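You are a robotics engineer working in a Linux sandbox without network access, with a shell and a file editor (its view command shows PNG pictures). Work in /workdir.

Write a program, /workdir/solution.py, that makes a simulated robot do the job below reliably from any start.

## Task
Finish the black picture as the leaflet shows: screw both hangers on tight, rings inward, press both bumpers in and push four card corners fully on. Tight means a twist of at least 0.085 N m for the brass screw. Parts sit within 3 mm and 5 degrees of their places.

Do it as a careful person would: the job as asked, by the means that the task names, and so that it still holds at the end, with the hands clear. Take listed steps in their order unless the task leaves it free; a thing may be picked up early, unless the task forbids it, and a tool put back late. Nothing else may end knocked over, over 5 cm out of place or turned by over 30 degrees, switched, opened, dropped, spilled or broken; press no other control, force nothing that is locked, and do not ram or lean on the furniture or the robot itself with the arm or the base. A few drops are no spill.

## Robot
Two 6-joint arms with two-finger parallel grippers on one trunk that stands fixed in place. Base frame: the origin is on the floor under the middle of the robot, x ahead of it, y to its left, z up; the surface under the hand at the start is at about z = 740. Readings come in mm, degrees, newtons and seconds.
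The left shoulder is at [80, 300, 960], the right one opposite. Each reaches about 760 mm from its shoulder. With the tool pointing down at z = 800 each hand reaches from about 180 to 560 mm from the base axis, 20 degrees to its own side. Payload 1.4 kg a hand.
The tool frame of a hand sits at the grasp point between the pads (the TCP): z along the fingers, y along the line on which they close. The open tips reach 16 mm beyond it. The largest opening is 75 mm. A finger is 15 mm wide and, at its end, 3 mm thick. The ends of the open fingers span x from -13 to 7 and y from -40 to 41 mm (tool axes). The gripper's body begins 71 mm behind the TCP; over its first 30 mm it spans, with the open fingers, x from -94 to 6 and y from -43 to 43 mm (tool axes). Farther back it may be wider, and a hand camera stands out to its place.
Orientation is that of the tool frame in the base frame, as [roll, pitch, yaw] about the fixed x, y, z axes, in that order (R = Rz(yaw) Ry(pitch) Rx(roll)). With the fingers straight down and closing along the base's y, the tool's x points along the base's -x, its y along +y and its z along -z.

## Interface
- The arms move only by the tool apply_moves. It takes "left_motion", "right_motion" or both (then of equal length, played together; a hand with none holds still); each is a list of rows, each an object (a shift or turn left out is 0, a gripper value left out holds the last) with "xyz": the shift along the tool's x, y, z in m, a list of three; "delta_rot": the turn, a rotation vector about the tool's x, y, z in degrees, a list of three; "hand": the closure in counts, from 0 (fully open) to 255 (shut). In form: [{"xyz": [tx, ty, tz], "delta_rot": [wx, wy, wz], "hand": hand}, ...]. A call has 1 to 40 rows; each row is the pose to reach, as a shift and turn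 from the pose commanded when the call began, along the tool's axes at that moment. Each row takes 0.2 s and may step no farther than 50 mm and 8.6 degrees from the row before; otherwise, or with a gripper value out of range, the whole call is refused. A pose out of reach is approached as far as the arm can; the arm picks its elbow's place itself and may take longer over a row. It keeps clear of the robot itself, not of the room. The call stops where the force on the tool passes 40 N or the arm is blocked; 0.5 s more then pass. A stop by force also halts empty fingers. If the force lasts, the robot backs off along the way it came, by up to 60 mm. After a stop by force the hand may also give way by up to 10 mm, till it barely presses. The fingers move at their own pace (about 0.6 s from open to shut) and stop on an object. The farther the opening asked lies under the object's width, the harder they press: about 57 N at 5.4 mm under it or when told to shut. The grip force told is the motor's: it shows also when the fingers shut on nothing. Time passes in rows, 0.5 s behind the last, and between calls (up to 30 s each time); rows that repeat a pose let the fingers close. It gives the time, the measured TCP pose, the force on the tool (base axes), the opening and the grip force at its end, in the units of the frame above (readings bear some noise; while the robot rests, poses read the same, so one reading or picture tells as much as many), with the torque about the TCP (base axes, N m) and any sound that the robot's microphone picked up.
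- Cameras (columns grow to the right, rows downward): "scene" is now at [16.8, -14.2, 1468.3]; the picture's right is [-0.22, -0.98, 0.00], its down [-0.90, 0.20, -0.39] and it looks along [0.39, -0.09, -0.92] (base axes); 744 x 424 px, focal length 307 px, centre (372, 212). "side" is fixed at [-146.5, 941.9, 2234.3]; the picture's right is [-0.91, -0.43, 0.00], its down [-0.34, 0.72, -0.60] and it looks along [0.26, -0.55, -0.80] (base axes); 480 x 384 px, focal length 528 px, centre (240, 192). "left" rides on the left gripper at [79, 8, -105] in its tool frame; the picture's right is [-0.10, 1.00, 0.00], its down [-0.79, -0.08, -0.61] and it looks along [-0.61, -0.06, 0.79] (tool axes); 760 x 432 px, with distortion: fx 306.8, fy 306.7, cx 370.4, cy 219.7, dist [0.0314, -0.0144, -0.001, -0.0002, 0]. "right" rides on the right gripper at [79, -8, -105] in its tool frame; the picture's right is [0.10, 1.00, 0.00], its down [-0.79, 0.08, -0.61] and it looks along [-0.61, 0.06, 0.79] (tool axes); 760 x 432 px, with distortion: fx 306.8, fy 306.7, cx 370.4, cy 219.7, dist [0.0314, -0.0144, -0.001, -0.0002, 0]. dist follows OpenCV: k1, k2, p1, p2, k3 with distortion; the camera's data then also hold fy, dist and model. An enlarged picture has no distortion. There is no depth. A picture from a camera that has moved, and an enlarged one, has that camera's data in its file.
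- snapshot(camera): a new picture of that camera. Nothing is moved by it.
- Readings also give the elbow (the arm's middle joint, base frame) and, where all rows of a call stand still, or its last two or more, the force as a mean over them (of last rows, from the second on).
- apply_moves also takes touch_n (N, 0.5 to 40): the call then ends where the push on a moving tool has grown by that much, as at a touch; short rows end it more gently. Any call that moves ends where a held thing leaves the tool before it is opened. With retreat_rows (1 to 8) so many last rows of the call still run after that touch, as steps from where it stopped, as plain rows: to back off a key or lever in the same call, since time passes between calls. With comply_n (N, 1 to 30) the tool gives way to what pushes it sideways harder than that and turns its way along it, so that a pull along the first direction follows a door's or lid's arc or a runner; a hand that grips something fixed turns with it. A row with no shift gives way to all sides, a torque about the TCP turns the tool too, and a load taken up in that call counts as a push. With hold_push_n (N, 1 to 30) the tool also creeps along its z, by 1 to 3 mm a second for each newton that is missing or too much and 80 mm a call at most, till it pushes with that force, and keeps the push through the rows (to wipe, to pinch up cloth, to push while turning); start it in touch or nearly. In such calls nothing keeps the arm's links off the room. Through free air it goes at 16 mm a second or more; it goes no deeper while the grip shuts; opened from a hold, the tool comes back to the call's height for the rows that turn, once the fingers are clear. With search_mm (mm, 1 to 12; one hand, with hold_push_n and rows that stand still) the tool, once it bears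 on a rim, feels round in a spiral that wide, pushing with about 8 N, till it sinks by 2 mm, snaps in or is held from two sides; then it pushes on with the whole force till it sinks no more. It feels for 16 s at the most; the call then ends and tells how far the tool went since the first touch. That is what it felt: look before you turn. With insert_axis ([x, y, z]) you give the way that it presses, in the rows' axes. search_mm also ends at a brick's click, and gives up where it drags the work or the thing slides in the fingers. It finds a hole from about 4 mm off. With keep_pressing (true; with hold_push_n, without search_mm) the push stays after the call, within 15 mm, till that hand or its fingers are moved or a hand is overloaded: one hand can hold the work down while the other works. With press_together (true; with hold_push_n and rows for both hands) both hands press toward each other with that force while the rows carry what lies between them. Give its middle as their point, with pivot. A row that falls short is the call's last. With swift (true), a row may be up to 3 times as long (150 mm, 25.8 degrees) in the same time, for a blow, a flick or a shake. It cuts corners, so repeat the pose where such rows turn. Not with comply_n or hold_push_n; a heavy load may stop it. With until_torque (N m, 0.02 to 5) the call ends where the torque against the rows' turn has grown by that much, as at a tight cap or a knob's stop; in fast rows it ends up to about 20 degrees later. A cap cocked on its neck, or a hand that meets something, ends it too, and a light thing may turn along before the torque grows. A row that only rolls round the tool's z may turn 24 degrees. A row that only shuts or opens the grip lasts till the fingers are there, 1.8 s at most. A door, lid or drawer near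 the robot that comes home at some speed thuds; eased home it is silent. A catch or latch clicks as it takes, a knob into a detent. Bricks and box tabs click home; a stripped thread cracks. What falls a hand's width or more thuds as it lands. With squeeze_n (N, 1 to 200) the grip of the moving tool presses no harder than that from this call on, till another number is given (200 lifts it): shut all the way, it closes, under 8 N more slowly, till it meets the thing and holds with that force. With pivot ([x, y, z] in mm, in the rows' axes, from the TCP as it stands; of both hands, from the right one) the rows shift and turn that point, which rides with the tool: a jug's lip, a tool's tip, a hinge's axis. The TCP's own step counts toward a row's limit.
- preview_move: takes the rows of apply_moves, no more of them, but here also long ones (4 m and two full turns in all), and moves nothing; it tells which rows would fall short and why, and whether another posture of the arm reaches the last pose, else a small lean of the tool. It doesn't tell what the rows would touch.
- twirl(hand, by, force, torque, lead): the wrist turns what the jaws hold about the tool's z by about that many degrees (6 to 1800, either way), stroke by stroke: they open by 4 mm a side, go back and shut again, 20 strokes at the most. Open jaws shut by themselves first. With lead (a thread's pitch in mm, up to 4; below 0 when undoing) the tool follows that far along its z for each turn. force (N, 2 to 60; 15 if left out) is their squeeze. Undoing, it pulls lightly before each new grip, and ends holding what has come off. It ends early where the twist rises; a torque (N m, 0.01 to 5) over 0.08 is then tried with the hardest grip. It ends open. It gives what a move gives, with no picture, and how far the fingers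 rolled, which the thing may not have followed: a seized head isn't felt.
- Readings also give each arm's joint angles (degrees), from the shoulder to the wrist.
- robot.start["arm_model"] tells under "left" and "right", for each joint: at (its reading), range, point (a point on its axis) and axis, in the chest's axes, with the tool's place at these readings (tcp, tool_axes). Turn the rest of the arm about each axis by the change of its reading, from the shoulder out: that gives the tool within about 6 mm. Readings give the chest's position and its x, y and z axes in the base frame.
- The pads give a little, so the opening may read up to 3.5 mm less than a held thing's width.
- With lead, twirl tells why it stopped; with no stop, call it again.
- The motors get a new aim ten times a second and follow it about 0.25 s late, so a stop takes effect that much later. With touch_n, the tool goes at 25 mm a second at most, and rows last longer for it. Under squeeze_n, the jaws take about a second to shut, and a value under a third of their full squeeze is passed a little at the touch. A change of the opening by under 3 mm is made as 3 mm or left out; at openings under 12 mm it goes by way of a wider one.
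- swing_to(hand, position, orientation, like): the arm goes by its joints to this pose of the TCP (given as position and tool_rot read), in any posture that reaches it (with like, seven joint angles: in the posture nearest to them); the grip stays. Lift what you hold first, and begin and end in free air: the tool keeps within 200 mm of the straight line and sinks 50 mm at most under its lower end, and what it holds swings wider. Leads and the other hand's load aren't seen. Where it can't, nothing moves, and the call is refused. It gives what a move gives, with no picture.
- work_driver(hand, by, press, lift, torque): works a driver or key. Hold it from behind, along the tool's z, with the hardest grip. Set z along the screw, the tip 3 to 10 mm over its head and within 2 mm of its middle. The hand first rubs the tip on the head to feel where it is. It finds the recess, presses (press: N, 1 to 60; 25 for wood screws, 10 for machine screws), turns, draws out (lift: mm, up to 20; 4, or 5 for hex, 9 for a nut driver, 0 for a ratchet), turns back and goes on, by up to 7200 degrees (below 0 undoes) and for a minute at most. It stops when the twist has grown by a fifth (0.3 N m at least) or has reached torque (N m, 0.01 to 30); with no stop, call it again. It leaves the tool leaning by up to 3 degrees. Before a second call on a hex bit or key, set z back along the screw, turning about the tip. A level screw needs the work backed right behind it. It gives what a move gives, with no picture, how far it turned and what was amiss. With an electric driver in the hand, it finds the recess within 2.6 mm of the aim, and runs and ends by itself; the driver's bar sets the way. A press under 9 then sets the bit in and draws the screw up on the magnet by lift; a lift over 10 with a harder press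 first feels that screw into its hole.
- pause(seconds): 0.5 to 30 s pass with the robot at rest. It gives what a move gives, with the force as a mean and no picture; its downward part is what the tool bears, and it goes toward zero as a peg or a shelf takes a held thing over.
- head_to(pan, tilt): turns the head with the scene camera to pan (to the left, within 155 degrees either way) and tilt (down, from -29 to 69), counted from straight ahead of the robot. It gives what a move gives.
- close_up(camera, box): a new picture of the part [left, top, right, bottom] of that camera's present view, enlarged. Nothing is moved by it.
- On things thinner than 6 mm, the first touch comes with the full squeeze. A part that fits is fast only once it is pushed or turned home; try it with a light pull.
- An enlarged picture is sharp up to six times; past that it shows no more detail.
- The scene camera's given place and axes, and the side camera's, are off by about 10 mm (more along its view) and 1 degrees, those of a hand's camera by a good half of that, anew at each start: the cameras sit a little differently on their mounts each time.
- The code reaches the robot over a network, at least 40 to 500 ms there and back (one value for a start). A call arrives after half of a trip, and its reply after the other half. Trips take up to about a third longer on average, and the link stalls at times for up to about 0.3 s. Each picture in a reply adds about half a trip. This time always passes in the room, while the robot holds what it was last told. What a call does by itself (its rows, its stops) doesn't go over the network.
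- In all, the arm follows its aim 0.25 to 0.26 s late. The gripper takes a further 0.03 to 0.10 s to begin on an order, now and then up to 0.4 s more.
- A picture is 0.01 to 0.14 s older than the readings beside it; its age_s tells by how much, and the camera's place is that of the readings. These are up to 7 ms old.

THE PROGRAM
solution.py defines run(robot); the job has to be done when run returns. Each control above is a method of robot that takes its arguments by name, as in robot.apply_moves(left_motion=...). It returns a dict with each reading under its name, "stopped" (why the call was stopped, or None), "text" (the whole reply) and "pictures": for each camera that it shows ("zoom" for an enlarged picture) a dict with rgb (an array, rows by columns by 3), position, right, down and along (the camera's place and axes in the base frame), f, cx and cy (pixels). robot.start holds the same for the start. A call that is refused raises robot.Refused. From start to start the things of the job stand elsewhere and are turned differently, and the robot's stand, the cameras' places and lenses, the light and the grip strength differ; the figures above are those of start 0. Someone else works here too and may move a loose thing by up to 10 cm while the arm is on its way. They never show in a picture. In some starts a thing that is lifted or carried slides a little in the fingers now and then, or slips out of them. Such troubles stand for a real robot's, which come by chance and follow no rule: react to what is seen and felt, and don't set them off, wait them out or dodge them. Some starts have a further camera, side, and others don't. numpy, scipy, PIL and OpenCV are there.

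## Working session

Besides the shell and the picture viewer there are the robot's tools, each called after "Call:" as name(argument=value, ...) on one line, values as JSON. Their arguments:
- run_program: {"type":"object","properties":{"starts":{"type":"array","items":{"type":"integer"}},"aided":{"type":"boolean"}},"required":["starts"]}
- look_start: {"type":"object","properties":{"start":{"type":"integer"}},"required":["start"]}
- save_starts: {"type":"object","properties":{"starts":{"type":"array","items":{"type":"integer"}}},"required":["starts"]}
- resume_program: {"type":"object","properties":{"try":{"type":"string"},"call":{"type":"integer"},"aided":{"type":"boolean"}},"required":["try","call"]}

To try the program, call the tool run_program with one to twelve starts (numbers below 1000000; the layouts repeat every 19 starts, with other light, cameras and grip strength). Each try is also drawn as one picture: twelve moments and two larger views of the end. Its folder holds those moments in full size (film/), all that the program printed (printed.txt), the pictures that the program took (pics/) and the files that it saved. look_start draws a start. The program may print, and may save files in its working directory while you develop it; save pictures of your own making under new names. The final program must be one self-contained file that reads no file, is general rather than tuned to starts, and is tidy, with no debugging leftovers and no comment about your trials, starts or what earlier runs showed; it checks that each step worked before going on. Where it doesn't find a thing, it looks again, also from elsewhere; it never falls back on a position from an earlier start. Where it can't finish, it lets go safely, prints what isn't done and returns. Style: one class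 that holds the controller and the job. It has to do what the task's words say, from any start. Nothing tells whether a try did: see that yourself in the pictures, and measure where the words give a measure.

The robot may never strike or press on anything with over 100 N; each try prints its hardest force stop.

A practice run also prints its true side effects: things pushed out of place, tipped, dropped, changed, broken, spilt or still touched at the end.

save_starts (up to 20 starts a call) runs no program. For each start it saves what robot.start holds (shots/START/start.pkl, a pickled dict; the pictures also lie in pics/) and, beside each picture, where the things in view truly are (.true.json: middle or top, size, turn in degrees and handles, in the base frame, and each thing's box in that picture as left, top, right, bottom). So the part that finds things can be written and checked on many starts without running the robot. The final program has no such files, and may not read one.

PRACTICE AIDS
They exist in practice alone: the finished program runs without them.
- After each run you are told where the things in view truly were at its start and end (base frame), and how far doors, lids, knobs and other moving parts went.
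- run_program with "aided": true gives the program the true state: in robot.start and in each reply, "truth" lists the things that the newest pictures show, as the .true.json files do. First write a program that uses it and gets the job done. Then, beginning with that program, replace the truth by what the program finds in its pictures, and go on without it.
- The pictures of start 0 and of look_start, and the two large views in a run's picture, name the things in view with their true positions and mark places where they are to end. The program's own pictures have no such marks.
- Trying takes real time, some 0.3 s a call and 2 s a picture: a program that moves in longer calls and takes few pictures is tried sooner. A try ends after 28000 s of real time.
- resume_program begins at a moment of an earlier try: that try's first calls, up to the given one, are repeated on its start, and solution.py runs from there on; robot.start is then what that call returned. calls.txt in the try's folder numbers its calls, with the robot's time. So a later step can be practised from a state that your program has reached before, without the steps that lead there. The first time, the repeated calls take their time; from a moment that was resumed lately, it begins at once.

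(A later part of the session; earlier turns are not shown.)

```bash
cd /workdir && cat src/h_handle.py src/d_motion.py
```

```text
    # ------------------------------------------------------------ measuring

    def mask_parts(self, view, but=None):
        """Hides the known parts in the view, all but one and the plate under it."""
        for part in self.parts:
            poses = [self.tool(arm) @ arm.grip for arm in self.arms if arm.held is part] + [part.pose]
            if part is not but and poses[0] is not None and carry(inverse(view.pose), poses[0][:3, 3])[2] > 70:
                pieces = part.model.pieces[getattr(but, 'hanger', None) is part:]
                hide(view, [carry(poses[0], piece) for piece in pieces], 2 + int(view.focal[0] / 400))
        return view

    @staticmethod
    def reaches(view, model, pose):
        grain = norm(pose[:3, 3] - view.pose[:3, 3]) / view.focal[0]
        return np.maximum(np.array([1.2, 0.7, 0.35, 0.2]) * model.pitch**0.5 / grain, 2)

    def refit(self, view, model, pose, reach, doubt, turns=(0.0,)):
        """Finds a resting part again within reach of the pose. Gives the fit."""
        middle = carry(pose, model.middle)
        poses = shift(*middle) @ turn('z', np.array(turns)) @ shift(*-middle) @ pose
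        starts = [start for _, start in search(view, model, poses, reach, model.pitch / 3, 3, (doubt[0, 0] / doubt[2, 2])**0.5)]
        return max((align(view, model, start, doubt, self.reaches(view, model, pose)) for start in [pose] + starts),
                   key=lambda fit: fit.score * min(1, 0.5 + fit.seen))

    def see_part(self, arm, part, pose, reach, doubt):
        """Looks closely for the part near the pose. Gives the fit."""
        model = part.model
        view = self.mask_parts(self.look_at(arm, carry(pose, model.middle), model.radius + reach), part)
        round_on_end = len(model.alike) > 4 and abs(pose[2, 2]) > 0.95
        fit = self.refit(view, model, pose, reach, doubt, (0.0,) if round_on_end else np.arange(-2, 3) * min(reach, 8))
        fit.eye = view.pose[:3, 3]
        print('   see', part.name, gap(fit.pose, pose), round(fit.score, 2), round(fit.seen, 2), 'v', view.index)  # DEV
        return fit

    def see_picture(self, arm):
        """The picture's pose as this arm finds it from where it is, as far as its camera shows it."""
        view = self.mask_parts(self.look(arm))
        fit = align(view, PICTURE, self.picture, spread(2, 2, 0.6, 0.15, 0.15, 0.7), (9, 5, 3, 2))
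        print('   picture', gap(fit.pose, self.picture), round(fit.score, 2), round(fit.seen, 2), 'v', view.index)  # DEV
        return fit.pose if fit.score > 0.5 and fit.seen > 0.2 else self.picture

    def holding(self, arm):
        return -4.5 < arm.opening - arm.hold.width < 3

    def see_held(self, arm):
        """Measures how the part sits in the fingers."""
        self.require(self.holding(arm), f'the {arm.held.model.name} is not in the hand')
        model, grip = arm.held.model, arm.grip
        view = self.look_at(arm, carry(self.tool(arm) @ grip, model.middle), model.radius + 6)
        view.pose = self.camera(arm)
        reaches, doubt = self.reaches(view, model, grip), spread(*model.wobble)
        fit = align(view, model, grip, doubt, np.r_[1.5 * reaches[0], reaches])
        pitches = np.arange(-12.0, 13, 4) if fit.score > 0.7 else np.arange(-48.0, 49, 4)
        skews = np.array([0.0] if fit.score > 0.7 or model is not HANGER else [0.0, 12, -12, 25, -25])
        slips = (shift(z=10) @ turn('z', skews)[:, None] @ turn('y', pitches) @ shift(z=-10)).reshape(-1, 4, 4)
        firm = fit  # DEV
        for _, start in search(view, model, slips @ grip, 9, model.pitch / 3, 3, 1):
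            slid = align(view, model, start, spread(1.5, 0.7, 1.5, 2, 5, 3), reaches)
            if slid.score * min(1, slid.seen / max(fit.seen, 0.3)) > fit.score + 0.12:
                fit, doubt = slid, spread(3, 3, 3, 10, 15, 10)
        print('   held', gap(fit.pose, grip), round(firm.score, 2), 'SLID' * (fit is not firm), round(fit.score, 2), round(fit.seen, 2), arm.opening, 'v', view.index)  # DEV
        self.require(fit.score > 0.3, f'the {model.name} is not seen in the hand')
        arm.grip, _ = merge(grip, 4 * doubt, fit, view.pose[:3, 3], 0.05)

    # ------------------------------------------------------------ picking up and putting down

    @staticmethod
    def require(condition, trouble):
        if not condition:
            raise RuntimeError(trouble)

    @staticmethod
    def tool_for(model, pose, grip, near):
        """The tool pose, nearest to the given one, that has a part at this pose in this grip."""
        tools = pose @ (turn('z', np.arange(0, 360, 0.5)) if len(model.alike) > 4 else model.alike) @ inverse(grip)
        return tools[norm(gap(tools, near)[:, 3:]).argmin()]

    def approach(self, arm, tools, opening=None):
        """Travels to the first of the tool poses that is free."""
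        self.require(self.park(self.other(arm)), 'the other arm is in the way')
        for joints in self.joints_for(arm, np.array(tools)):
            if self.limit_margin(joints) > 1.5 and self.clearance(arm, joints, opening)[0] > 1:
                if self.travel(arm, joints, opening):
                    return
                self.require(not arm.held or self.holding(arm), 'the load has left the hand')
        self.require(False, 'there is no free way')

    def lose(self, part):
        """Forgets where the part is, and gives up the step."""
        part.hint, part.pose = carry(part.pose, part.model.middle), None
        self.require(False, f'the {part.model.name} is not where it was')

    def close_in(self, move, part):
        """Takes the open fingers round the part, placing it anew from three views on the way.

        Gives the tool's pose, or None where the part turns out to lie otherwise than the move was planned for.
        """
        arm, hold, tool, model = move.arm, move.hold, move.tools[0], part.model
        opening = hold.opening
        self.approach(arm, [tool @ shift(-25, 0, -70), shift(z=45) @ self.backed(tool, 25),
                            self.backed(tool, 45), self.backed(tool, 25)], max(opening, 40))
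        view = self.mask_parts(self.look_at(arm, carry(part.pose, model.middle), model.radius + 14), part)
        fit = self.identify(view, model, project(view, carry(part.pose, model.middle)), part.pose)
        print('   first', part.name, gap(fit.pose, part.pose) if fit.score else '', round(fit.score, 2), 'v', view.index)  # DEV
        if fit.score < 0.42:
            self.let_downs.append(carry(part.pose, model.middle))
            self.lose(part)
        part.pose, doubt = merge(fit.pose, spread(6, 6, 2, 1.5, 1.5, 10), fit, view.pose[:3, 3], 0.1)
        for distance, reach in ((12, 4), (0, 2)):
            tool = self.tool_for(model, part.pose, hold.grip, tool)
            change = gap(tool, move.tools[0]) / (5, 5, 5, 10, 10, 10)
            if distance and norm(change) > 1 and self.ease(arm, tool[None], opening, (part.name,))[0] < 0.6 * move.merit:
                return None
            self.require(self.limit_margin(self.joints_for(arm, tool)) > 0.7, f'the {model.name} is out of reach')
            self.glide(arm, self.backed(tool, 2 * distance + 3), self.backed(tool, distance), stride=8 + distance, opening=opening)
            fit = self.see_part(arm, part, part.pose, reach, spread(4, 4, 2, 1.5, 1.5, 8))
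            if distance and fit.score < 0.4:
                self.lose(part)
            if fit.score > 0.35:
                part.pose, doubt = merge(part.pose, doubt + spread(0.2, 0.2, 0.2, 0.1, 0.1, 0.1), fit, fit.eye, 0.1)
        return self.tool_for(model, part.pose, hold.grip, tool)

    def pinch(self, arm, part, hold, tool):
        """Shuts the fingers on the part, with the tool at this pose."""
        n = self.robot.n  # DEV
        error = self.settle(arm, tool, (0, 0, 11), 0.8, (1, 0.7, 1))
        self.require(error < 2, f'the fingers do not get to the {part.model.name}')
        self.set_jaws(arm, 0, hold.squeeze)
        arm.held, arm.hold, arm.source = part, hold, tool
        arm.grip = inverse(self.tool(arm)) @ tool @ hold.grip
        arm.grip = shift(y=-carry(arm.grip @ inverse(hold.grip), (0, 0, 10))[1]) @ arm.grip
        print('   pinch', round(error, 2), self.robot.n - n, 'w', arm.opening, gap(arm.grip, hold.grip))  # DEV
        self.require(self.holding(arm), f'the fingers missed the {part.model.name}')

    def hover(self, move):
        """Carries the part to just over where the move puts it."""
        arm = move.arm
        tool = self.tool_for(arm.held.model, move.poses[1], arm.grip, move.tools[1])
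        self.approach(arm, [self.backed(tool, 25), self.backed(tool, 35), self.backed(move.tools[1], 25)])
        self.see_held(arm)

    def tool_with(self, arm, pose):
        """The tool pose that has the held part at this pose."""
        tool = self.tool_for(arm.held.model, pose, arm.grip, self.tool(arm))
        self.require(self.limit_margin(self.joints_for(arm, tool)) > 0.7, 'the place is out of reach')
        return tool

    def lower(self, arm, goal, depth, tolerance):
        """Centres the held part just over the goal (picture axes), then aims it that much deeper. Gives the height reached."""
        point, tool = arm.grip[:3, 3], self.tool_with(arm, self.picture @ goal)
        self.glide(arm, shift(z=4.5) @ tool, shift(z=3) @ tool)
        for last in (False, False, False, False, True):
            tool = self.tool_with(arm, self.see_picture(arm) @ goal)
            miss = carry(self.tool(arm), point) - carry(tool, point)
            print('   over', miss, '#', self.robot.n)  # DEV
            if last or norm(miss[:2]) < 1.3 * tolerance:
                break
            self.require(self.settle(arm, shift(z=1.8) @ tool, point, tolerance, (1, 1, 0.35)) < 3, 'something is in the way')
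        self.nudge(arm, (0, 0, -miss[2] - depth))
        print('   down', gap(self.tool(arm) @ arm.grip, tool @ arm.grip))  # DEV
        return (carry(self.tool(arm), point) - carry(tool, point))[2]

    def set_down(self, move):
        """Leaves the held part on the picture's back, to be taken up anew."""
        arm, pose = move.arm, move.poses[1]
        self.hover(move)
        tool = self.tool_for(arm.held.model, pose, arm.grip, move.tools[1])
        if self.ease(arm, tool[None], arm.opening, (arm.held.name,))[0] < 0:
            tool = move.tools[1]
        heights = [carry(place, arm.held.model.points)[:, 2].min() for place in (pose, tool @ arm.grip)]
        tool = shift(z=heights[0] - heights[1]) @ tool
        self.glide(arm, shift(z=5) @ tool, shift(z=2.5) @ tool)
        self.nudge(arm, (0, 0, tool[2, 3] - self.tool(arm)[2, 3] - 1.5))
        self.let_go(arm, move.rest)

    def let_go(self, arm, pose):
        """Opens the fingers and draws them back. The part is then taken to have the pose."""
        part, tool = arm.held, self.tool(arm)
        arm.held, arm.weight, part.pose, part.hint = None, 0.0, pose, tool[:3, 3]
        self.set_jaws(arm, arm.hold.opening)
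        self.glide(arm, self.backed(tool, 28), stride=16)

    def bring(self, part, goals, costs=(0,)):
        """Takes the part in a hold that serves one of the goals (picture axes), if need be by way of the picture's back."""
        part.relays = 0
        for _ in range(7):
            move = self.choose_move(part, self.picture @ np.array(goals), costs)
            arm = move.arm
            print('move', part.name, arm.name, move.hold.width, move.hold.pitch, round(move.merit, 2), 'relay' * (move.rest is not None), '#', self.robot.n, self.robot.clock)  # DEV
            tool = self.close_in(move, part)
            if tool is None:
                continue
            self.pinch(arm, part, move.hold, tool)
            self.glide(arm, shift(z=5) @ tool, self.backed(tool, 25))
            self.see_held(arm)
            if move.rest is None:
                return move
            self.set_down(move)
            part.relays += 1
        self.require(False, f'the {part.model.name} does not come to lie as needed')

    def choose_move(self, part, goals, costs):
        """The next move for the part; where there is none, a loose one of its kind takes its place."""
        for twin in [part] + [twin for twin in self.parts if twin.model is part.model and twin is not part]:
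            if twin.pose is not None and (twin is part or not self.sits(twin, 25, 45)):
                part.pose, twin.pose, part.hint, twin.hint = twin.pose, part.pose, twin.hint, part.hint
                move = self.next_move(part, goals, costs)
                if move.merit > 0:
                    return move
        self.require(False, f'no {part.model.name} is found that a hand can take to its place')

class PictureFitter:
    """The robot's controller and the job."""

    def __init__(self, robot):
        self.robot = robot
        self.reply = robot.start
        self.arms = [self.new_arm('right', -1), self.new_arm('left', 1)]
        self.lenses = dict(robot.start['pictures'])
        self.boxes = {}
        self.parts = []
        self.let_downs = []
        self.upset = False
        self.picture = None
        self.scene_pose = None
        self.random = np.random.default_rng(0)
        self.take_in(robot.start)

    # ------------------------------------------------------------ readings

    def new_arm(self, name, side):
        picture = self.robot.start['pictures'].get(name) or self.robot.snapshot(camera=name)['pictures'][name]
        read = self.read_pose(name)
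        return Record(name=name, side=side, mount=inverse(read) @ self.given_pose(picture),
                      faults=FAULT_MEAN.copy(), sightings=[], finger_sighting=None, calibrated=False,
                      aim=arm_joints(side, read), slack=np.zeros(6), stiction=STICTION.copy(), held=None, grip=None,
                      weight=0.0, pressing=np.zeros(6))

    @staticmethod
    def given_pose(picture):
        return pose_of(picture['position'], np.c_[picture['right'], picture['down'], picture['along']])

    def read_pose(self, name):
        axes = Rotation.from_euler('xyz', self.reply[name + '_tool_rot'], degrees=True).as_matrix()
        return pose_of(self.reply[name + '_position'], axes)

    def take_in(self, reply):
        self.reply = reply
        for arm in self.arms:
            arm.joints = arm_joints(arm.side, self.read_pose(arm.name))
            arm.opening = reply[arm.name + '_grip_width']
            arm.force = np.array(reply[arm.name + '_contact_force'])

    def other(self, arm):
        return self.arms[arm is self.arms[0]]

    def tool(self, arm, joints=None, faults=None, slack=0.0):
        """Where the tool truly is at these joint readings, by default the present ones."""
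        faults = arm.faults if faults is None else faults
        joints, slack, pressing = (arm.joints, arm.slack[0], arm.pressing) if joints is None else (joints, slack, 0.0)
        true = joints + joint_errors(arm.side, faults, joints, slack, self.burden(arm, joints) + pressing)
        return foot_pose(arm.side, faults) @ arm_frames(arm.side, true)[0]

    def camera(self, arm):
        """The true pose of the hand's camera in tool axes."""
        return arm.mount @ twist(arm.faults[MOUNT])

    def joints_for(self, arm, tool):
        """The joint readings at which the tool truly has this pose."""
        true = arm_joints(arm.side, inverse(foot_pose(arm.side, arm.faults)) @ tool)
        rough = true - joint_errors(arm.side, arm.faults, true)
        return true - joint_errors(arm.side, arm.faults, rough, 0.0, self.burden(arm, rough))

    # ------------------------------------------------------------ free space

    def set_box(self, name, pose, low, high):
        low, high = np.array(low, float), np.array(high, float)
        self.boxes[name] = (inverse(pose @ shift(*(low + high) / 2)), (high - low) / 2)

    @staticmethod
    def box_distance(box, points):
        beyond = np.abs(points @ box[0][:3, :3].T + box[0][:3, 3]) - box[1]
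        outside = np.maximum(beyond, 0)
        deepest = np.maximum(np.maximum(beyond[..., 0], beyond[..., 1]), beyond[..., 2])
        return np.sqrt(np.einsum('...i,...i', outside, outside)) + np.minimum(deepest, 0)

    @staticmethod
    def limit_margin(joints):
        return np.minimum(joints - JOINT_LOW, JOINT_HIGH - joints).min(-1)

    def spheres(self, arm, joints, opening=None):
        """Centres and radii of spheres over the hand, the wrist and, as the last seven, the forearm."""
        tool, _, elbow, wrist = arm_frames(arm.side, joints + joint_errors(arm.side, arm.faults, joints))
        hand = hand_spheres(arm.side, arm.opening if opening is None else opening)
        motors = np.array([(0, 0, 0, 48), (45, 0, -35, 38), (55, 0, -WRIST, 42)])
        forearm = np.linspace(elbow, wrist[..., :3, 3], 7, endpoint=False, axis=-2)
        centres = np.concatenate([carry(tool, hand[:, :3]), carry(wrist, motors[:, :3]), forearm], -2)
        return centres, np.r_[hand[:, 3], motors[:, 3], 55, 50, np.full(5, 42)]

    def obstacles(self, ignore=()):
        """The boxes round everything known, but for the named things."""
        boxes = [box for name, box in self.boxes.items() if name not in ignore]
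        for part in self.parts:
            if part.name not in ignore and part.pose is not None and not any(arm.held is part for arm in self.arms):
                for points in filter(len, (part.model.pieces[0], np.vstack([np.zeros((0, 3))] + part.model.pieces[1:]))):
                    axes = part.pose @ RING_PLANE if part.model is HANGER and len(points) > 8 else part.pose
                    local = carry(inverse(axes) @ part.pose, points)
                    boxes.append((inverse(axes @ shift(*(local.min(0) + local.max(0)) / 2)), np.ptp(local, axis=0) / 2))
        return boxes

    def clearance(self, arm, joints, opening=None, ignore=(), loaded=False, fine=False):
        """For each row of joints, how far the arm keeps from everything known; below 0 it doesn't fit.

        For fine work, the fingertips' distances count several times.
        """
        joints = np.atleast_2d(joints)
        result = np.full(len(joints), -99.0)
        valid = np.flatnonzero(self.limit_margin(joints) > 0)
        if len(valid) == 0:
            return result
        joints = joints[valid]
        centres, radii = self.spheres(arm, joints, opening)
        room = (self.box_distance(SHELF, centres) - radii).min(1)
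        _, shoulder, elbow, _ = arm_frames(arm.side, joints)
        bulk = np.flatnonzero(radii[:-7] > 9)
        for point in [shoulder - (0, 0, 55), *np.linspace(shoulder, elbow, 5)]:
            room = np.minimum(room, (norm(centres[:, bulk] - point[:, None]) - radii[bulk] - 48).min(1))
        bulk = np.flatnonzero(radii > 9)
        for point, radius in zip(*self.spheres(self.other(arm), self.other(arm).joints)):
            if radius > 25:
                room = np.minimum(room, (norm(centres[:, bulk] - point) - radii[bulk] - radius - 45).min(1))
        centres = carry(foot_pose(arm.side, arm.faults), centres)
        if loaded and arm.held:
            load = arm.held.model.few
            centres = np.concatenate([centres, carry(self.tool(arm, joints) @ arm.grip, load)], 1)
            radii = np.r_[radii, np.ones(len(load))]
        gain = np.clip(20 / radii, 1, 8) if fine else 1
        for box in self.obstacles(ignore):
            near = np.flatnonzero(self.box_distance(box, centres[:, [0, 46, 52, 58, -1]]).min(1) < 170)
            if len(near):
                room[near] = np.minimum(room[near], ((self.box_distance(box, centres[near]) - radii) * gain).min(1))
        result[valid] = room
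        return result

    def in_sight(self, eyes, point, ignore=(), margin=3):
        """Which of the eyes see the point past everything known."""
        line = np.linspace(point + 12 * unit(eyes - point), eyes, 40, axis=-2)
        boxes = [SHELF] + [box for name, box in self.boxes.items() if name not in ignore]
        return np.min([self.box_distance(box, line).min(-1) for box in boxes], 0) > margin

    def plan_path(self, arm, goal):
        """Joint waypoints from here to the goal that keep well clear of everything known."""
        ends = np.clip([arm.joints, goal], JOINT_LOW + 0.1, JOINT_HIGH - 0.1)
        end_tools = self.tool(arm, ends)
        end_room = self.clearance(arm, ends, loaded=True)
        random = np.random.default_rng(0)
        for margin, count in ((18, 60), (12, 200), (5, 400)):
            margin += 0 if arm.calibrated else 25
            lifted = self.joints_for(arm, shift(z=np.array([25.0, 60, 120]))[:, None] @ end_tools).reshape(-1, 6)
            drawn = self.joints_for(arm, end_tools @ shift(z=np.array([-40.0, -100]))[:, None]).reshape(-1, 6)
            between = ends[0] + (ends[1] - ends[0]) * random.random((count, 6))
            between += random.normal((0, -12, 0, 0, 0, 0), (15, 25, 30, 30, 20, 20), (count, 6)) * random.random((count, 1))
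            nodes = np.vstack([lifted, drawn, between])
            free = (self.limit_margin(nodes) > 2) & (self.clearance(arm, nodes, loaded=True) > margin)
            nodes = np.vstack([ends, nodes[free]])
            cost = norm((nodes[:, None] - nodes) * (1.3, 1.2, 1, 1, 1, 1)) + 5
            cost[np.diag_indices(len(nodes))] = 0
            passed = set()
            for _ in range(400):
                before = dijkstra(cost, indices=0, return_predecessors=True)[1]
                route = [1]
                while route[0] > 0:
                    route.insert(0, before[route[0]])
                if route[0] < 0:
                    break
                legs = [leg for leg in zip(route, route[1:]) if leg not in passed]
                if not legs:
                    return nodes[route]
                a, b = legs[-1]
                leg = np.linspace(nodes[a], nodes[b], int(cost[a, b] / 2.5) + 2)
                away = norm(self.tool(arm, leg)[:, None, :3, 3] - end_tools[:, :3, 3])
                wanted = np.minimum(margin, (end_room - 1.5 + 0.12 * away).min(1))
                if (self.clearance(arm, leg, loaded=True) >= wanted).all():
                    passed.add((a, b))
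                else:
                    cost[a, b] = cost[b, a] = 0
        return None

    # ------------------------------------------------------------ moving

    def send(self, arm, aims, opening=None, **options):
        """Plays joint aims as rows. Tells whether they all ran."""
        aims = np.clip(aims, JOINT_LOW + 0.3, JOINT_HIGH - 0.3)
        for first in range(0, len(aims), 40):
            batch = aims[first:first + 40]
            poses = inverse(arm_frames(arm.side, arm.aim)[0]) @ arm_frames(arm.side, batch)[0]
            rows = [{'xyz': (step[:3] / 1000).tolist(), 'delta_rot': step[3:].tolist()}
                    for step in gap(poses, np.eye(4)).round(4)]
            if opening is not None:
                rows[0]['hand'] = round(255 * (1 - opening / FULL_OPENING))
            self.take_in(self.robot.apply_moves(**{arm.name + '_motion': rows}, **options))
            if self.reply['stopped'] or 'out of reach' in self.reply['text']:
                arm.aim, arm.slack, arm.pressing = arm.joints, np.zeros(6), np.zeros(6)
                return False
            arm.aim = batch[-1]
        return True

    def rows_along(self, arm, waypoints, stride):
        """Joint rows along the waypoints that start and end gently, stride mm apart at the most."""
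        fine = np.vstack([np.linspace(a, b, 30) for a, b in zip(waypoints, waypoints[1:])])
        poses = arm_frames(arm.side, fine)[0]
        steps = gap(poses[1:], poses[:-1])
        spent = np.r_[0, np.cumsum(np.maximum(norm(steps[:, :3]) / stride, norm(steps[:, 3:]) / min(7, stride / 2)))]
        ease = min(0.4, spent[-1] / 4)
        marks = np.linspace(ease, spent[-1] - ease, int(np.ceil(spent[-1] - 2 * ease)) + 1)
        marks = np.r_[marks, spent[-1]] if spent[-1] > 1 else spent[-1:]
        return np.array([np.interp(marks, spent, column) for column in fine.T]).T

    @staticmethod
    def burden(arm, joints):
        """The joint torques that bear the load in the hand."""
        if not arm.weight:
            return np.zeros(6)
        return force_torques(arm.side, joints, carry(arm.grip, arm.held.model.middle), (0, 0, arm.weight))

    def droop(self, arm, joints):
        """By how much the joints must aim beyond their place to bear the load in the hand."""
        return self.burden(arm, joints) / STIFFNESS

    def push(self, arm, tool, point, force, stride=10.0, hold=0):
        """Aims the joints so that the tool, were it at this pose, would press with the force at its point."""
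        joints = self.joints_for(arm, tool)
        arm.pressing = force_torques(arm.side, joints, point, np.array(force, float))
        aim = joints + self.droop(arm, joints) + arm.pressing * (1 / STIFFNESS + np.r_[0, arm.faults[SAG], 0])
        return self.send(arm, np.vstack([self.rows_along(arm, [arm.aim, aim], stride)] + [aim] * hold))

    def follow(self, arm, rows, opening=None, touching=False):
        """Takes the joints through the rows, aiming ahead of each joint by its friction."""
        slacks, slack, before = [], arm.slack, arm.joints
        for row in rows:
            slack, before = np.where(np.abs(row - before) > 0.015, np.sign(row - before), slack), row
            slacks.append(slack)
        aims = rows + np.array(slacks) * arm.stiction + self.droop(arm, rows)
        lead_in = self.rows_along(arm, [arm.aim, aims[0]], 40)[:-1]
        reversed_by, arm.pressing = slack - arm.slack, np.zeros(6)
        if not self.send(arm, np.vstack([lead_in, aims, aims[-1]]), opening):
            return False
        arm.slack = slack
        lag = rows[-1] - arm.joints
        if not touching and np.abs(lag).max() < 3:
            arm.stiction = np.clip(arm.stiction + 0.03 * np.clip(lag, -0.4, 0.4) * reversed_by, 0.08, 0.8)
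            arm.aim = arm.joints + slack * arm.stiction + self.droop(arm, arm.joints)
        return True

    def travel(self, arm, goal, opening=None):
        """Goes to the joint goal by a free way."""
        path = self.plan_path(arm, goal)
        return path is not None and self.follow(arm, self.rows_along(arm, path, 36 if arm.held else 42), opening)

    def glide(self, arm, *tools, stride=12.0, opening=None, touching=False):
        """Goes in straight lines through the tool poses."""
        tools = [self.tool(arm), *tools]
        poses = [stepped(a, gap(b, a) * share) for a, b in zip(tools, tools[1:]) for share in (0.25, 0.5, 0.75, 1)]
        path = np.vstack([arm.joints, self.joints_for(arm, np.array(poses))])
        return self.follow(arm, self.rows_along(arm, path, stride), opening, touching)

    def settle(self, arm, tool, point, tolerance, weights=(1, 1, 0.4)):
        """Nudges the tool until its point (tool axes) is where it would be at the given pose. Gives the error left."""
        goal, weights = tool @ shift(*point), np.r_[weights, 0.25, 0.25, 0.25]
        for attempt in range(20):
            error = gap(goal, self.tool(arm) @ shift(*point)) * weights
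            if max(norm(error[:3]), 1.5 * norm(error[3:])) < tolerance * (1 + attempt / 16) or attempt == 19:
                return norm(error[:3])
            poses = self.tool(arm, arm.joints + np.vstack([np.zeros(6), 0.1 * np.eye(6)])) @ shift(*point)
            slopes = (gap(poses[1:], poses[0]) * weights * 10).T
            aim = arm.aim + 0.8 * np.linalg.solve(slopes.T @ slopes + 0.08 * np.eye(6), slopes.T @ error)
            if np.abs(aim - arm.joints - self.droop(arm, arm.joints)).max() > 2.5:
                return norm(error[:3])
            self.send(arm, np.array([aim]))

    def nudge(self, arm, step, stride=2.5):
        """Shifts the aim by a small step from where it is."""
        change = self.joints_for(arm, shift(*step) @ self.tool(arm)) - self.joints_for(arm, self.tool(arm))
        return self.send(arm, self.rows_along(arm, [arm.aim, arm.aim + change], stride))

    def set_jaws(self, arm, opening, squeeze=200.0):
        self.send(arm, np.array([arm.aim] * 2), min(opening, FULL_OPENING), squeeze_n=squeeze)

    def park(self, arm):
        """Folds the arm away, out of the scene camera's view and the other arm's way."""
        rest = np.array([52.0 * arm.side, -22, 112, 84, 0, -20 * arm.side])
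        return np.abs(arm.joints - rest).max() < 4 or self.travel(arm, rest) or self.travel(arm, rest)
```

```bash
cd /workdir && ./lg 035_start8 63 108 all | cut -c1-110; ./lg 035_start8 140 165 all | cut -c1-110
```

```text
63:move left screw right 9 -15.0 1.13 # 103 168.5
first left screw [2.4 -1 1.1 0 0.5 -0.1] 0.75 v 53
see left screw [-1.4 1.1 2 -0.4 -0.7 0.4] 0.65 1.0 v 54
see left screw [-1.2 0.3 1.7 -0.5 -0.8 1.8] 0.68 0.89 v 55
pinch 0.3 8 w 8.2 [-0.2 0 -0.2 -0.1 -0.1 -0.1]
held [-0.2 -0.1 -0.5 0.5 -0.1 0] 0.74 0.74 0.8 8.2 v 56
held [0.1 -0.1 -0.3 0.3 -0.4 0] 0.78 0.78 0.8 8.2 v 57
picture [0.5 2.9 0.8 0.1 0 0.3] 0.97 0.3 v 58
see left hanger [0.2 -0.4 0 0 0 -0.3] 0.68 1.0 v 59
OFFSET left hanger [0.4 -0.1 0 0 0 0.3] TRUE [0.2 0.8 -0.3] yaw -89.0 tilt 0
picture [0.7 3.2 0.4 0.1 -0.1 0.3] 0.8 0.26 v 60
over [0.4 -5.6 3.4] # 125
picture [1.7 3.4 0.5 0.1 -0.1 0.2] 0.83 0.25 v 61
over [-1.1 0.3 1.1] # 132
picture [1.7 2.6 0.4 0.1 -0.1 0.2] 0.85 0.25 v 62
over [0.1 0.6 1.4] # 138
picture [1.8 2.9 0.5 0.1 -0.1 0.2] 0.83 0.25 v 63
over [0.3 -0.3 1.2] # 145
down [0.4 -0.4 0.3 0 -0.2 -0.1]
held [0.1 0 -0.2 0 -0.4 0] 0.78 0.78 0.81 8.2 v 64
picture [0.8 2.2 0.3 0.1 -0.1 0.1] 0.86 0.25 v 65
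see left hanger [-0.3 -0.2 0 0 0 -0.5] 0.58 0.82 v 66
OFFSET left hanger [0.1 -0.3 0 0 0 -0.2] TRUE [0.2 0.8 -0.3] yaw -90.0 tilt 0
tried [1.5 0.6 3.1] 3.17 [1.7 1.4 0] TRUE [2.2 0.8 2] yaw 132.0 tilt 1
picture [1.6 3.3 0.5 0.1 -0.1 0.2] 0.79 0.26 v 67
over [-2.4 -2.4 1.3] # 151
picture [1.8 0.1 0.2 0 0 -0.1] 0.36 0.25 v 68
over [1.8 3.5 2] # 161
picture [1.3 2.7 0.4 0.1 -0.1 0.2] 0.8 0.26 v 69
over [-0.9 -2.8 2.2] # 167
picture [1.2 -0.4 0.1 0 0 0.1] 0.36 0.25 v 70
over [0.8 2.8 2.4] # 172
picture [1.5 3.5 0.5 0.1 -0.1 0.2] 0.78 0.25 v 71
over [-0.7 -3.6 1.1] # 184
down [-0.7 -3.5 0.8 0.1 0.1 -0.2]
held [0 0 -0.1 0 -0.2 0] 0.78 0.78 0.81 8.2 v 72
picture [1.1 3.3 0.5 0.1 -0.1 0.2] 0.79 0.25 v 73
see left hanger [-0.4 -0.4 0 -0.1 0 -0.2] 0.65 0.68 v 74
OFFSET left hanger [-0.3 -0.7 0 -0.1 -0.1 -0.4] TRUE [0.2 0.8 -0.3] yaw -90.0 tilt 0
tried [-0.8 -3.6 3.5] 0.39 [-0.5 -2.5 0] TRUE [0.2 -3.2 2] yaw 133.0 tilt 1
picture [1.4 3.2 0.4 0.1 -0.1 0.2] 0.85 0.31 v 75
see left hanger [-0.1 -0.1 0 -0.1 -0.1 0.4] 0.61 0.72 v 76
OFFSET left hanger [-0.4 -0.8 0 -0.2 -0.1 0] TRUE [0.2 0.8 -0.3] yaw -90.0 tilt 0
picture [1.4 3.3 0.3 0.1 -0.1 0.2] 0.86 0.31 v 77
see left screw [0.1 -0.2 0 2.4 -1.1 0] 0.51 1.0 v 78
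OFFSET left screw [0.1 -0.2 0 2.4 -1.1 0] TRUE [0.2 -3.2 2] yaw 133.0 tilt 0
held [0.1 -0.1 -0.1 0.3 0.3 0] 0.83 0.83 0.78 7.8 v 97
picture [0.4 1.9 0 -0.1 -0.1 0.2] 0.8 0.65 v 98
see right hanger [0.2 0 0 -0.1 -0.1 -0.1] 0.71 0.63 v 99
OFFSET right hanger [0.4 -0.1 0 -0.3 -0.1 -0.3] TRUE [0.2 -0.8 -0.3] yaw 89.0 tilt 0
picture [0.6 0.5 0.4 0 0 0.1] 0.72 0.62 v 100
over [0.2 -1.2 1.8] # 257
picture [0.3 0.6 0.6 0 0 0.2] 0.72 0.61 v 101
over [0.3 -0.2 1.8] # 260
down [1.8 0.1 -1 0 -0.2 -0.2]
held [0 0 -0.1 -0.1 0 0] 0.75 0.75 0.78 7.8 v 102
picture [0.5 0.4 0.3 0 0 0.1] 0.71 0.61 v 103
see right hanger [1.1 1.9 0 0 0 2.4] 0.66 0.48 v 104
OFFSET right hanger [1.6 1.8 0 -0.3 -0.1 2.1] TRUE [1.2 -0.8 -0.3] yaw 92.0 tilt 0
tried [0.8 -1.1 1.9] 1.37 [0.7 -1.6 0] TRUE [2.2 -0.8 1] yaw 117.0 tilt 0
picture [0.8 0.5 0.8 0 0 0.1] 0.72 0.61 v 105
over [-0.7 -1.9 1.7] # 266
picture [0.4 0 0.7 0 0 0.2] 0.72 0.62 v 106
over [0.1 0.3 2.2] # 274
down [2.2 0.8 0.7 0.1 -0.5 0]
held [0 0 -0.1 0 -0.3 0] 0.77 0.77 0.78 7.8 v 107
picture [0.5 0.3 0.5 0 0 0.2] 0.72 0.62 v 108
see right hanger [-0.1 -0.2 0 0 0 0] 0.62 0.56 v 109
OFFSET right hanger [1.5 1.6 0 -0.3 -0.1 2.1] TRUE [1.2 -0.8 -0.3] yaw 92.0 tilt 0
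tried [1.9 1.3 3.4] 3.98 [2.2 2.4 0] TRUE [3.2 1.2 2] yaw 117.0 tilt 0
picture [0.7 0.2 0.7 0 0 0.1] 0.72 0.63 v 110
over [-1.6 0.3 1.3] # 280
```

```bash
cd /workdir && cat src/b_shapes.py
```

```text
# ---------------------------------------------------------------- the things

def brick(x, y, z):
    return np.array(list(itertools.product(x, y, z)), float)


def circle(radius, x=0.0, y=0.0, z=0.0, count=24):
    angles = np.arange(count) * 2 * np.pi / count
    return np.c_[x + radius * np.cos(angles), y + radius * np.sin(angles), np.full(count, float(z))]


def lathe(*profile):
    return np.vstack([circle(radius, z=z) for radius, z in profile])


def wire(points, radius):
    """One round rod for each stretch between the points."""
    rods = []
        across = np.linalg.svd((b - a)[None])[2][1:]
        rim = circle(radius, count=10)[:, :2] @ across
        rods.append(np.vstack([a + rim, b + rim]))
    return rods


def shape(name, pieces, pitch, loops=(), **more):
    """A thing made of convex pieces, with flat loops drawn on it.

    The pitch is the spacing of the points at which its outline is tested.
    """
    points = np.vstack(list(pieces) + [loop for loop, _ in loops])
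    middle = (points.min(0) + points.max(0)) / 2
    few = points[np.unique((points @ brick(*[(-1, 0.01, 1.02)] * 3).T).argmax(0))]
    return Record(name=name, pieces=pieces, loops=loops, pitch=pitch, points=points, few=few,
                  middle=middle, radius=norm(points - middle).max(), **more)


def pinches(place, width, pad, pitches, squeeze, flips=(0, 180), play=6, worth=1.0):
    """Ways to pinch a thing across the y axis of a place on it, with the pad's point there.

    The grips are the thing's poses in tool axes. Holds of less worth are for tight spots.
    """
    return [Record(grip=inverse(place @ DOWN @ turn('y', pitch) @ turn('z', flip) @ shift(*np.negative(pad))),
                   width=width, opening=width + 2 * play, squeeze=squeeze, pitch=pitch, worth=worth)
            for pitch in pitches for flip in flips]


def resting(model, *turns):
    """The poses in which the thing, so turned, stands on the origin."""
    turns = np.array(turns)
    x, y, _ = carry(turns, model.middle).T
    return shift(-x, -y, -carry(turns, model.points)[..., 2].min(1)) @ turns


TABLE_Z, BOARD_Z, PICTURE_Z = 740.0, 751.0, 824.0
PICTURE_HALF, PICTURE_THICKNESS = np.array([125.0, 100.0]), 22.0
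SCREW_HOLES = ((35.75, 85.25), (35.75, -85.25))
BUMPER_HOLES = ((-109.4, 30.1), (-109.4, -30.1))
SCREW_TRAVEL, CRADLE_TRAVEL = 9.45, 43.0
QUADRANTS = ((1, 1), (-1, 1), (-1, -1), (1, -1))
UPRIGHT, ROUND = np.eye(4), turn('z', np.arange(0.0, 360, 10))
ALL_ROUND, SLANTS = np.arange(-180.0, 180, 5), np.arange(-50.0, 51, 10)

# The picture's origin is in the middle of its back, with x toward its top.
PICTURE = shape('picture', [], 5, [(np.c_[np.multiply((124.2, 98.7), QUADRANTS), np.zeros(4)], 1)]
                + [(circle(2.6, *hole, count=16), -1) for hole in SCREW_HOLES + BUMPER_HOLES])
# How yellow its back is: the rim, the tape, the panel and the label, as (near, far, half width, shade).
PICTURE_PATTERN = ((-125, 125, 100, 1.0), (-105, 105, 79, 2.0), (-81, 81, 56, 0.9), (50, 72, 25, 0.0))

# Of each part: the turns that leave it alike, how far it wobbles in the fingers,
# the range of its tints, the score that marks a find, its holds, the ways in which it may rest, those in which it
# waits for a new hold, and the tilts from which it drops into these.
RING_PLANE = shift(13.6, 0, 3) @ turn('y', -56)
RING = carry(RING_PLANE, np.vstack([(0, -7, 0), (0, -9.5, 0), np.roll(circle(9.5, 10.8, count=12), 3, 0)[:7],
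                                    (0, 9.5, 0), (0, 7, 0)]))
RING_HOLDS = pinches(RING_PLANE @ shift(8.5) @ turn('y', 56), 21.6, (0.5, 0, 10), ALL_ROUND, 25)
HANGER = shape('hanger', [brick((-8.4, 15.4), (-7.2, 7.2), (0, 1.55)), brick((11.5, 15.5), (-7.2, 7.2), (1.55, 4.4))]
               + wire(RING, 1.1), 1.2, [(circle(3.17, z=1.55, count=16), 0), (circle(3.17, count=16)[::-1], 0)],
               alike=UPRIGHT[None], wobble=(0.8, 0.9, 0.8, 2.5, 2.5, 4), tints=((-1, -1), (0.26, 0.42)), sure=0.6, tilts=[UPRIGHT],
               holds=RING_HOLDS + pinches(shift(-1, 0, 0.7), 14.4, (0, 0, 12), ALL_ROUND, 25))
ASKEW = (25, -25, 155, -155)
HANGER.holds += pinches(RING_PLANE @ shift(8) @ turn('y', 56), 21.6, (0, 0, 11), SLANTS, 12, ASKEW, 3.5, 0.3)
HANGER.holds += pinches(shift(-3, 0, 0.7), 14.4, (0, 0, 11), SLANTS - 60, 12, ASKEW, 5, 0.3)
for place in (RING_PLANE @ shift(17.5) @ turn('y', 90), shift(-4, 0, 0.8) @ turn('y', -90)):
    HANGER.holds += pinches(place @ turn('z', 90), 2, (0, 0, 11), SLANTS, 25, worth=0.33)
    for lean in (0, 20, -20):
        HANGER.holds += pinches(place @ shift(z=1.5) @ turn('y', lean) @ turn('z', 90), 2, (0, 0, 12.5), SLANTS[1::2], 25,
                                (0, 180) + ASKEW, 4.5, 0.25 - abs(lean) / 300)
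HANGER.holds += [hold for aside in (-3, 0, 3.5) for hold in pinches(
    RING_PLANE @ shift(9) @ turn('y', 56), 21.6, (aside, 0, 12.5), SLANTS, 25, play=3, worth=0.7)]
HANGER.rests = resting(HANGER, UPRIGHT, turn('y', 60), turn('y', 210), turn('x', 80), turn('x', -80))
HANGER.waits = HANGER.rests[:2]

SCREW = shape('screw', [lathe((1.8, 0), (2.5, 0.9), (2.5, 12)), lathe((4.5, 12), (4.5, 14.8), (3.6, 16))], 0.7,
              [(circle(2.85, z=16, count=16), 0)], alike=ROUND, wobble=(0.6, 0.5, 0.6, 4, 4, 1),
              tints=((0, 0.6), (2, 4)), sure=0.6, tilts=[UPRIGHT],
              holds=pinches(shift(z=13.4), 9, (0, 0, 11.5), ALL_ROUND, 25, (0,)))
SCREW.holds += pinches(shift(z=14.5), 9, (0, 0, 13.3), SLANTS, 25, (0,), 3, 0.6)
SCREW.rests = resting(SCREW, UPRIGHT, turn('y', 80), turn('y', 180), turn('y', 13))
SCREW.waits = SCREW.rests[:2]
SCREW_HEAD = shape('screw head', [lathe((2.5, 6), (2.5, 12)), SCREW.pieces[1]], 0.7, SCREW.loops)

BUMPER = shape('bumper', [lathe((1, 0), (2.4, 2.4), (2.4, 6)), lathe((7.5, 6), (7.5, 13), (5.3, 15.6))], 1,
               [(circle(5.3, z=15.6, count=16), 0)], alike=ROUND, wobble=(0.6, 0.5, 0.6, 2, 2, 1),
               tints=((-0.2, -0.3), (0.2, 0.32)), sure=0.65, tilts=turn('y', np.array([0.0, 14, -14])),
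               holds=pinches(shift(z=10), 15, (0, 0, 12), ALL_ROUND, 25, (0,)))
BUMPER.holds += pinches(shift(z=11.8), 15, (0, 0, 12.5), SLANTS, 25, (0,), 3.5, 0.7)
BUMPER.holds += pinches(shift(z=8.5), 15, (0, 0, 12), SLANTS + 180, 25, (0,), worth=0.9)
BUMPER.rests = resting(BUMPER, UPRIGHT, turn('y', 90), turn('y', 180), turn('y', 43))
BUMPER.waits = BUMPER.rests[:2]

# A corner stands on its mouth with its tip along z. It is held by its faces or, very gently, by a wall's ends.
CORNER_FACE = np.array([(x, 13.55, z) for x, z in ((-34.2, 0), (-36.8, 3.6), (0, 40.3), (36.8, 3.6), (34.2, 0))])
CORNER_FACES = [CORNER_FACE, CORNER_FACE * (-1, -1, 1)]
CORNER_TIP, CORNER_DEPTH = np.array([0, 0, 40.3]), 37.8
CORNER = shape('corner', [np.vstack(CORNER_FACES)], 2, [(face, 0) for face in CORNER_FACES],
               alike=turn('z', np.array([0.0, 180])), wobble=(1.2, 0.6, 1.2, 0.4, 1.5, 1), tints=((0.08, 0.15), (0.45, 0.58)), sure=0.7,
               tilts=[UPRIGHT] + [turn('y', way) @ turn('x', -28) @ turn('y', -way) for way in (0, 110, -110)],
               holds=pinches(shift(z=31), 27, (0, 0, 11), np.arange(-50.0, 51, 10), 18, (0,))
               + pinches(shift(25, 0, 7), 27, (0, 0, 11), np.arange(80.0, 151, 10), 10)
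               + [hold for wall in (45, -45) for pitch in np.arange(-40.0, 71, 5) for hold in pinches(
                   shift(z=3.55) @ turn('y', wall) @ shift(0, 2, 23) @ turn('y', -90) @ turn('x', -90),
                   52, (0, 0, np.interp(pitch, (20, 60), (4, 10))), [pitch], 9)])
CORNER.rests = resting(CORNER, turn('x', 90), UPRIGHT, turn('y', 135))
CORNER.waits = CORNER.rests[:1]

PARTS_BOARD = shape('parts board', [brick((-130, 130), (-110, 110), (-11, 0))], 8)
CORNER_BOARD = shape('corner board', [brick((-120, 120), (-110, 110), (-11, 0))], 8)
CRADLE = shape('cradle', [brick((-139, 139), (-22, 22), (-84, -10))], 4, alike=UPRIGHT[None],
               holds=pinches(shift(-134, 0, -19), 44, (0, 0, 10), SLANTS, 200)
               + pinches(shift(-135, 0, -16), 44, (-5, 0, 10), SLANTS, 200, worth=0.9))
LEAFLET_LEAN = turn('y', 31)
LEAFLET = shape('leaflet', [carry(LEAFLET_LEAN, brick((0, 1), (-212, 212), (0, 300)))], 12)
BLOCK = shape('tool block', [brick((-35, 35), (-52.5, 52.5), (0, 70))], 4, [(circle(5, z=70, count=12), -1)])
DRIVER = shape('driver', [np.vstack([circle(radius, 15 * x, 15 * y, z, 12) for x, y in QUADRANTS
                                     for radius, z in ((2, 111), (6, 115), (6, 216), (2, 220))])], 4,
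               alike=turn('z', np.array([0.0, 90, 180, 270])),
               holds=pinches(shift(z=172), 42, (-6, 0, -4), np.arange(-90.0, -34, 5), 200, (0,), 0))
DRIVER.room = (-26, -24, 60), (26, 24, 222)
DRIVER.few = np.vstack([DRIVER.few, brick((0,), (0,), range(0, 100, 12)), circle(28, z=100, count=8)])
BIT = shape('bit', [lathe((0.4, 0), (3.1, 7.5), (3.1, 45))], 0.7)
FINGER_END = np.array([(6.3, 0, -6), (6.3, 0, 13.2), (4.5, 0, 15), (-5.3, 0, 15), (-24, 0, -6),
                       (5.8, 6, -6), (5.8, 2.3, 13), (4.2, 1.8, 14.7), (-5.3, 1.8, 14.7), (-22, 4, -6)])
FINGER = np.vstack([FINGER_END, brick((-70, 7), (0, 26), (-60,))])
PALM = brick((-94, 8), (-66, 66), (-100, -60))
FINGERS = shape('fingers', [(FINGER_END + (0, FULL_OPENING / 2, 0)) * (1, sign, 1) for sign in (1, -1)], 0.5)


def corner_seat(quadrant):
    """The pose of a fitted corner in the picture's axes."""
    return (shift(*PICTURE_HALF * quadrant, -PICTURE_THICKNESS / 2) @ turn('z', np.degrees(np.arctan2(*quadrant[::-1])))
            @ turn('y', 90) @ turn('z', 90) @ shift(z=-CORNER_DEPTH))


def corner_entries():
    """Poses, from its seat, in which a corner hangs partly on; and how much worse each is than straight and deep."""
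    poses, costs = [], []
    for skew, aside, depth in itertools.product((0, 9, -9, 17, -17, 25, -25), (0, 8, -8, 15, -15, 19, -19), (15, 19, 23)):
        widest = max(depth * np.tan(np.radians(45 + sign * skew)) + sign * aside for sign in (1, -1))
        if abs(aside) + depth < CORNER_DEPTH - 3 and widest < 33:
            poses.append(shift(z=CORNER_DEPTH) @ turn('y', skew) @ shift(-aside, 0, -depth))
            costs.append(0.01 * abs(skew) + 0.005 * abs(aside) + 0.03 * (23 - depth))
    return np.array(poses), np.array(costs)
```

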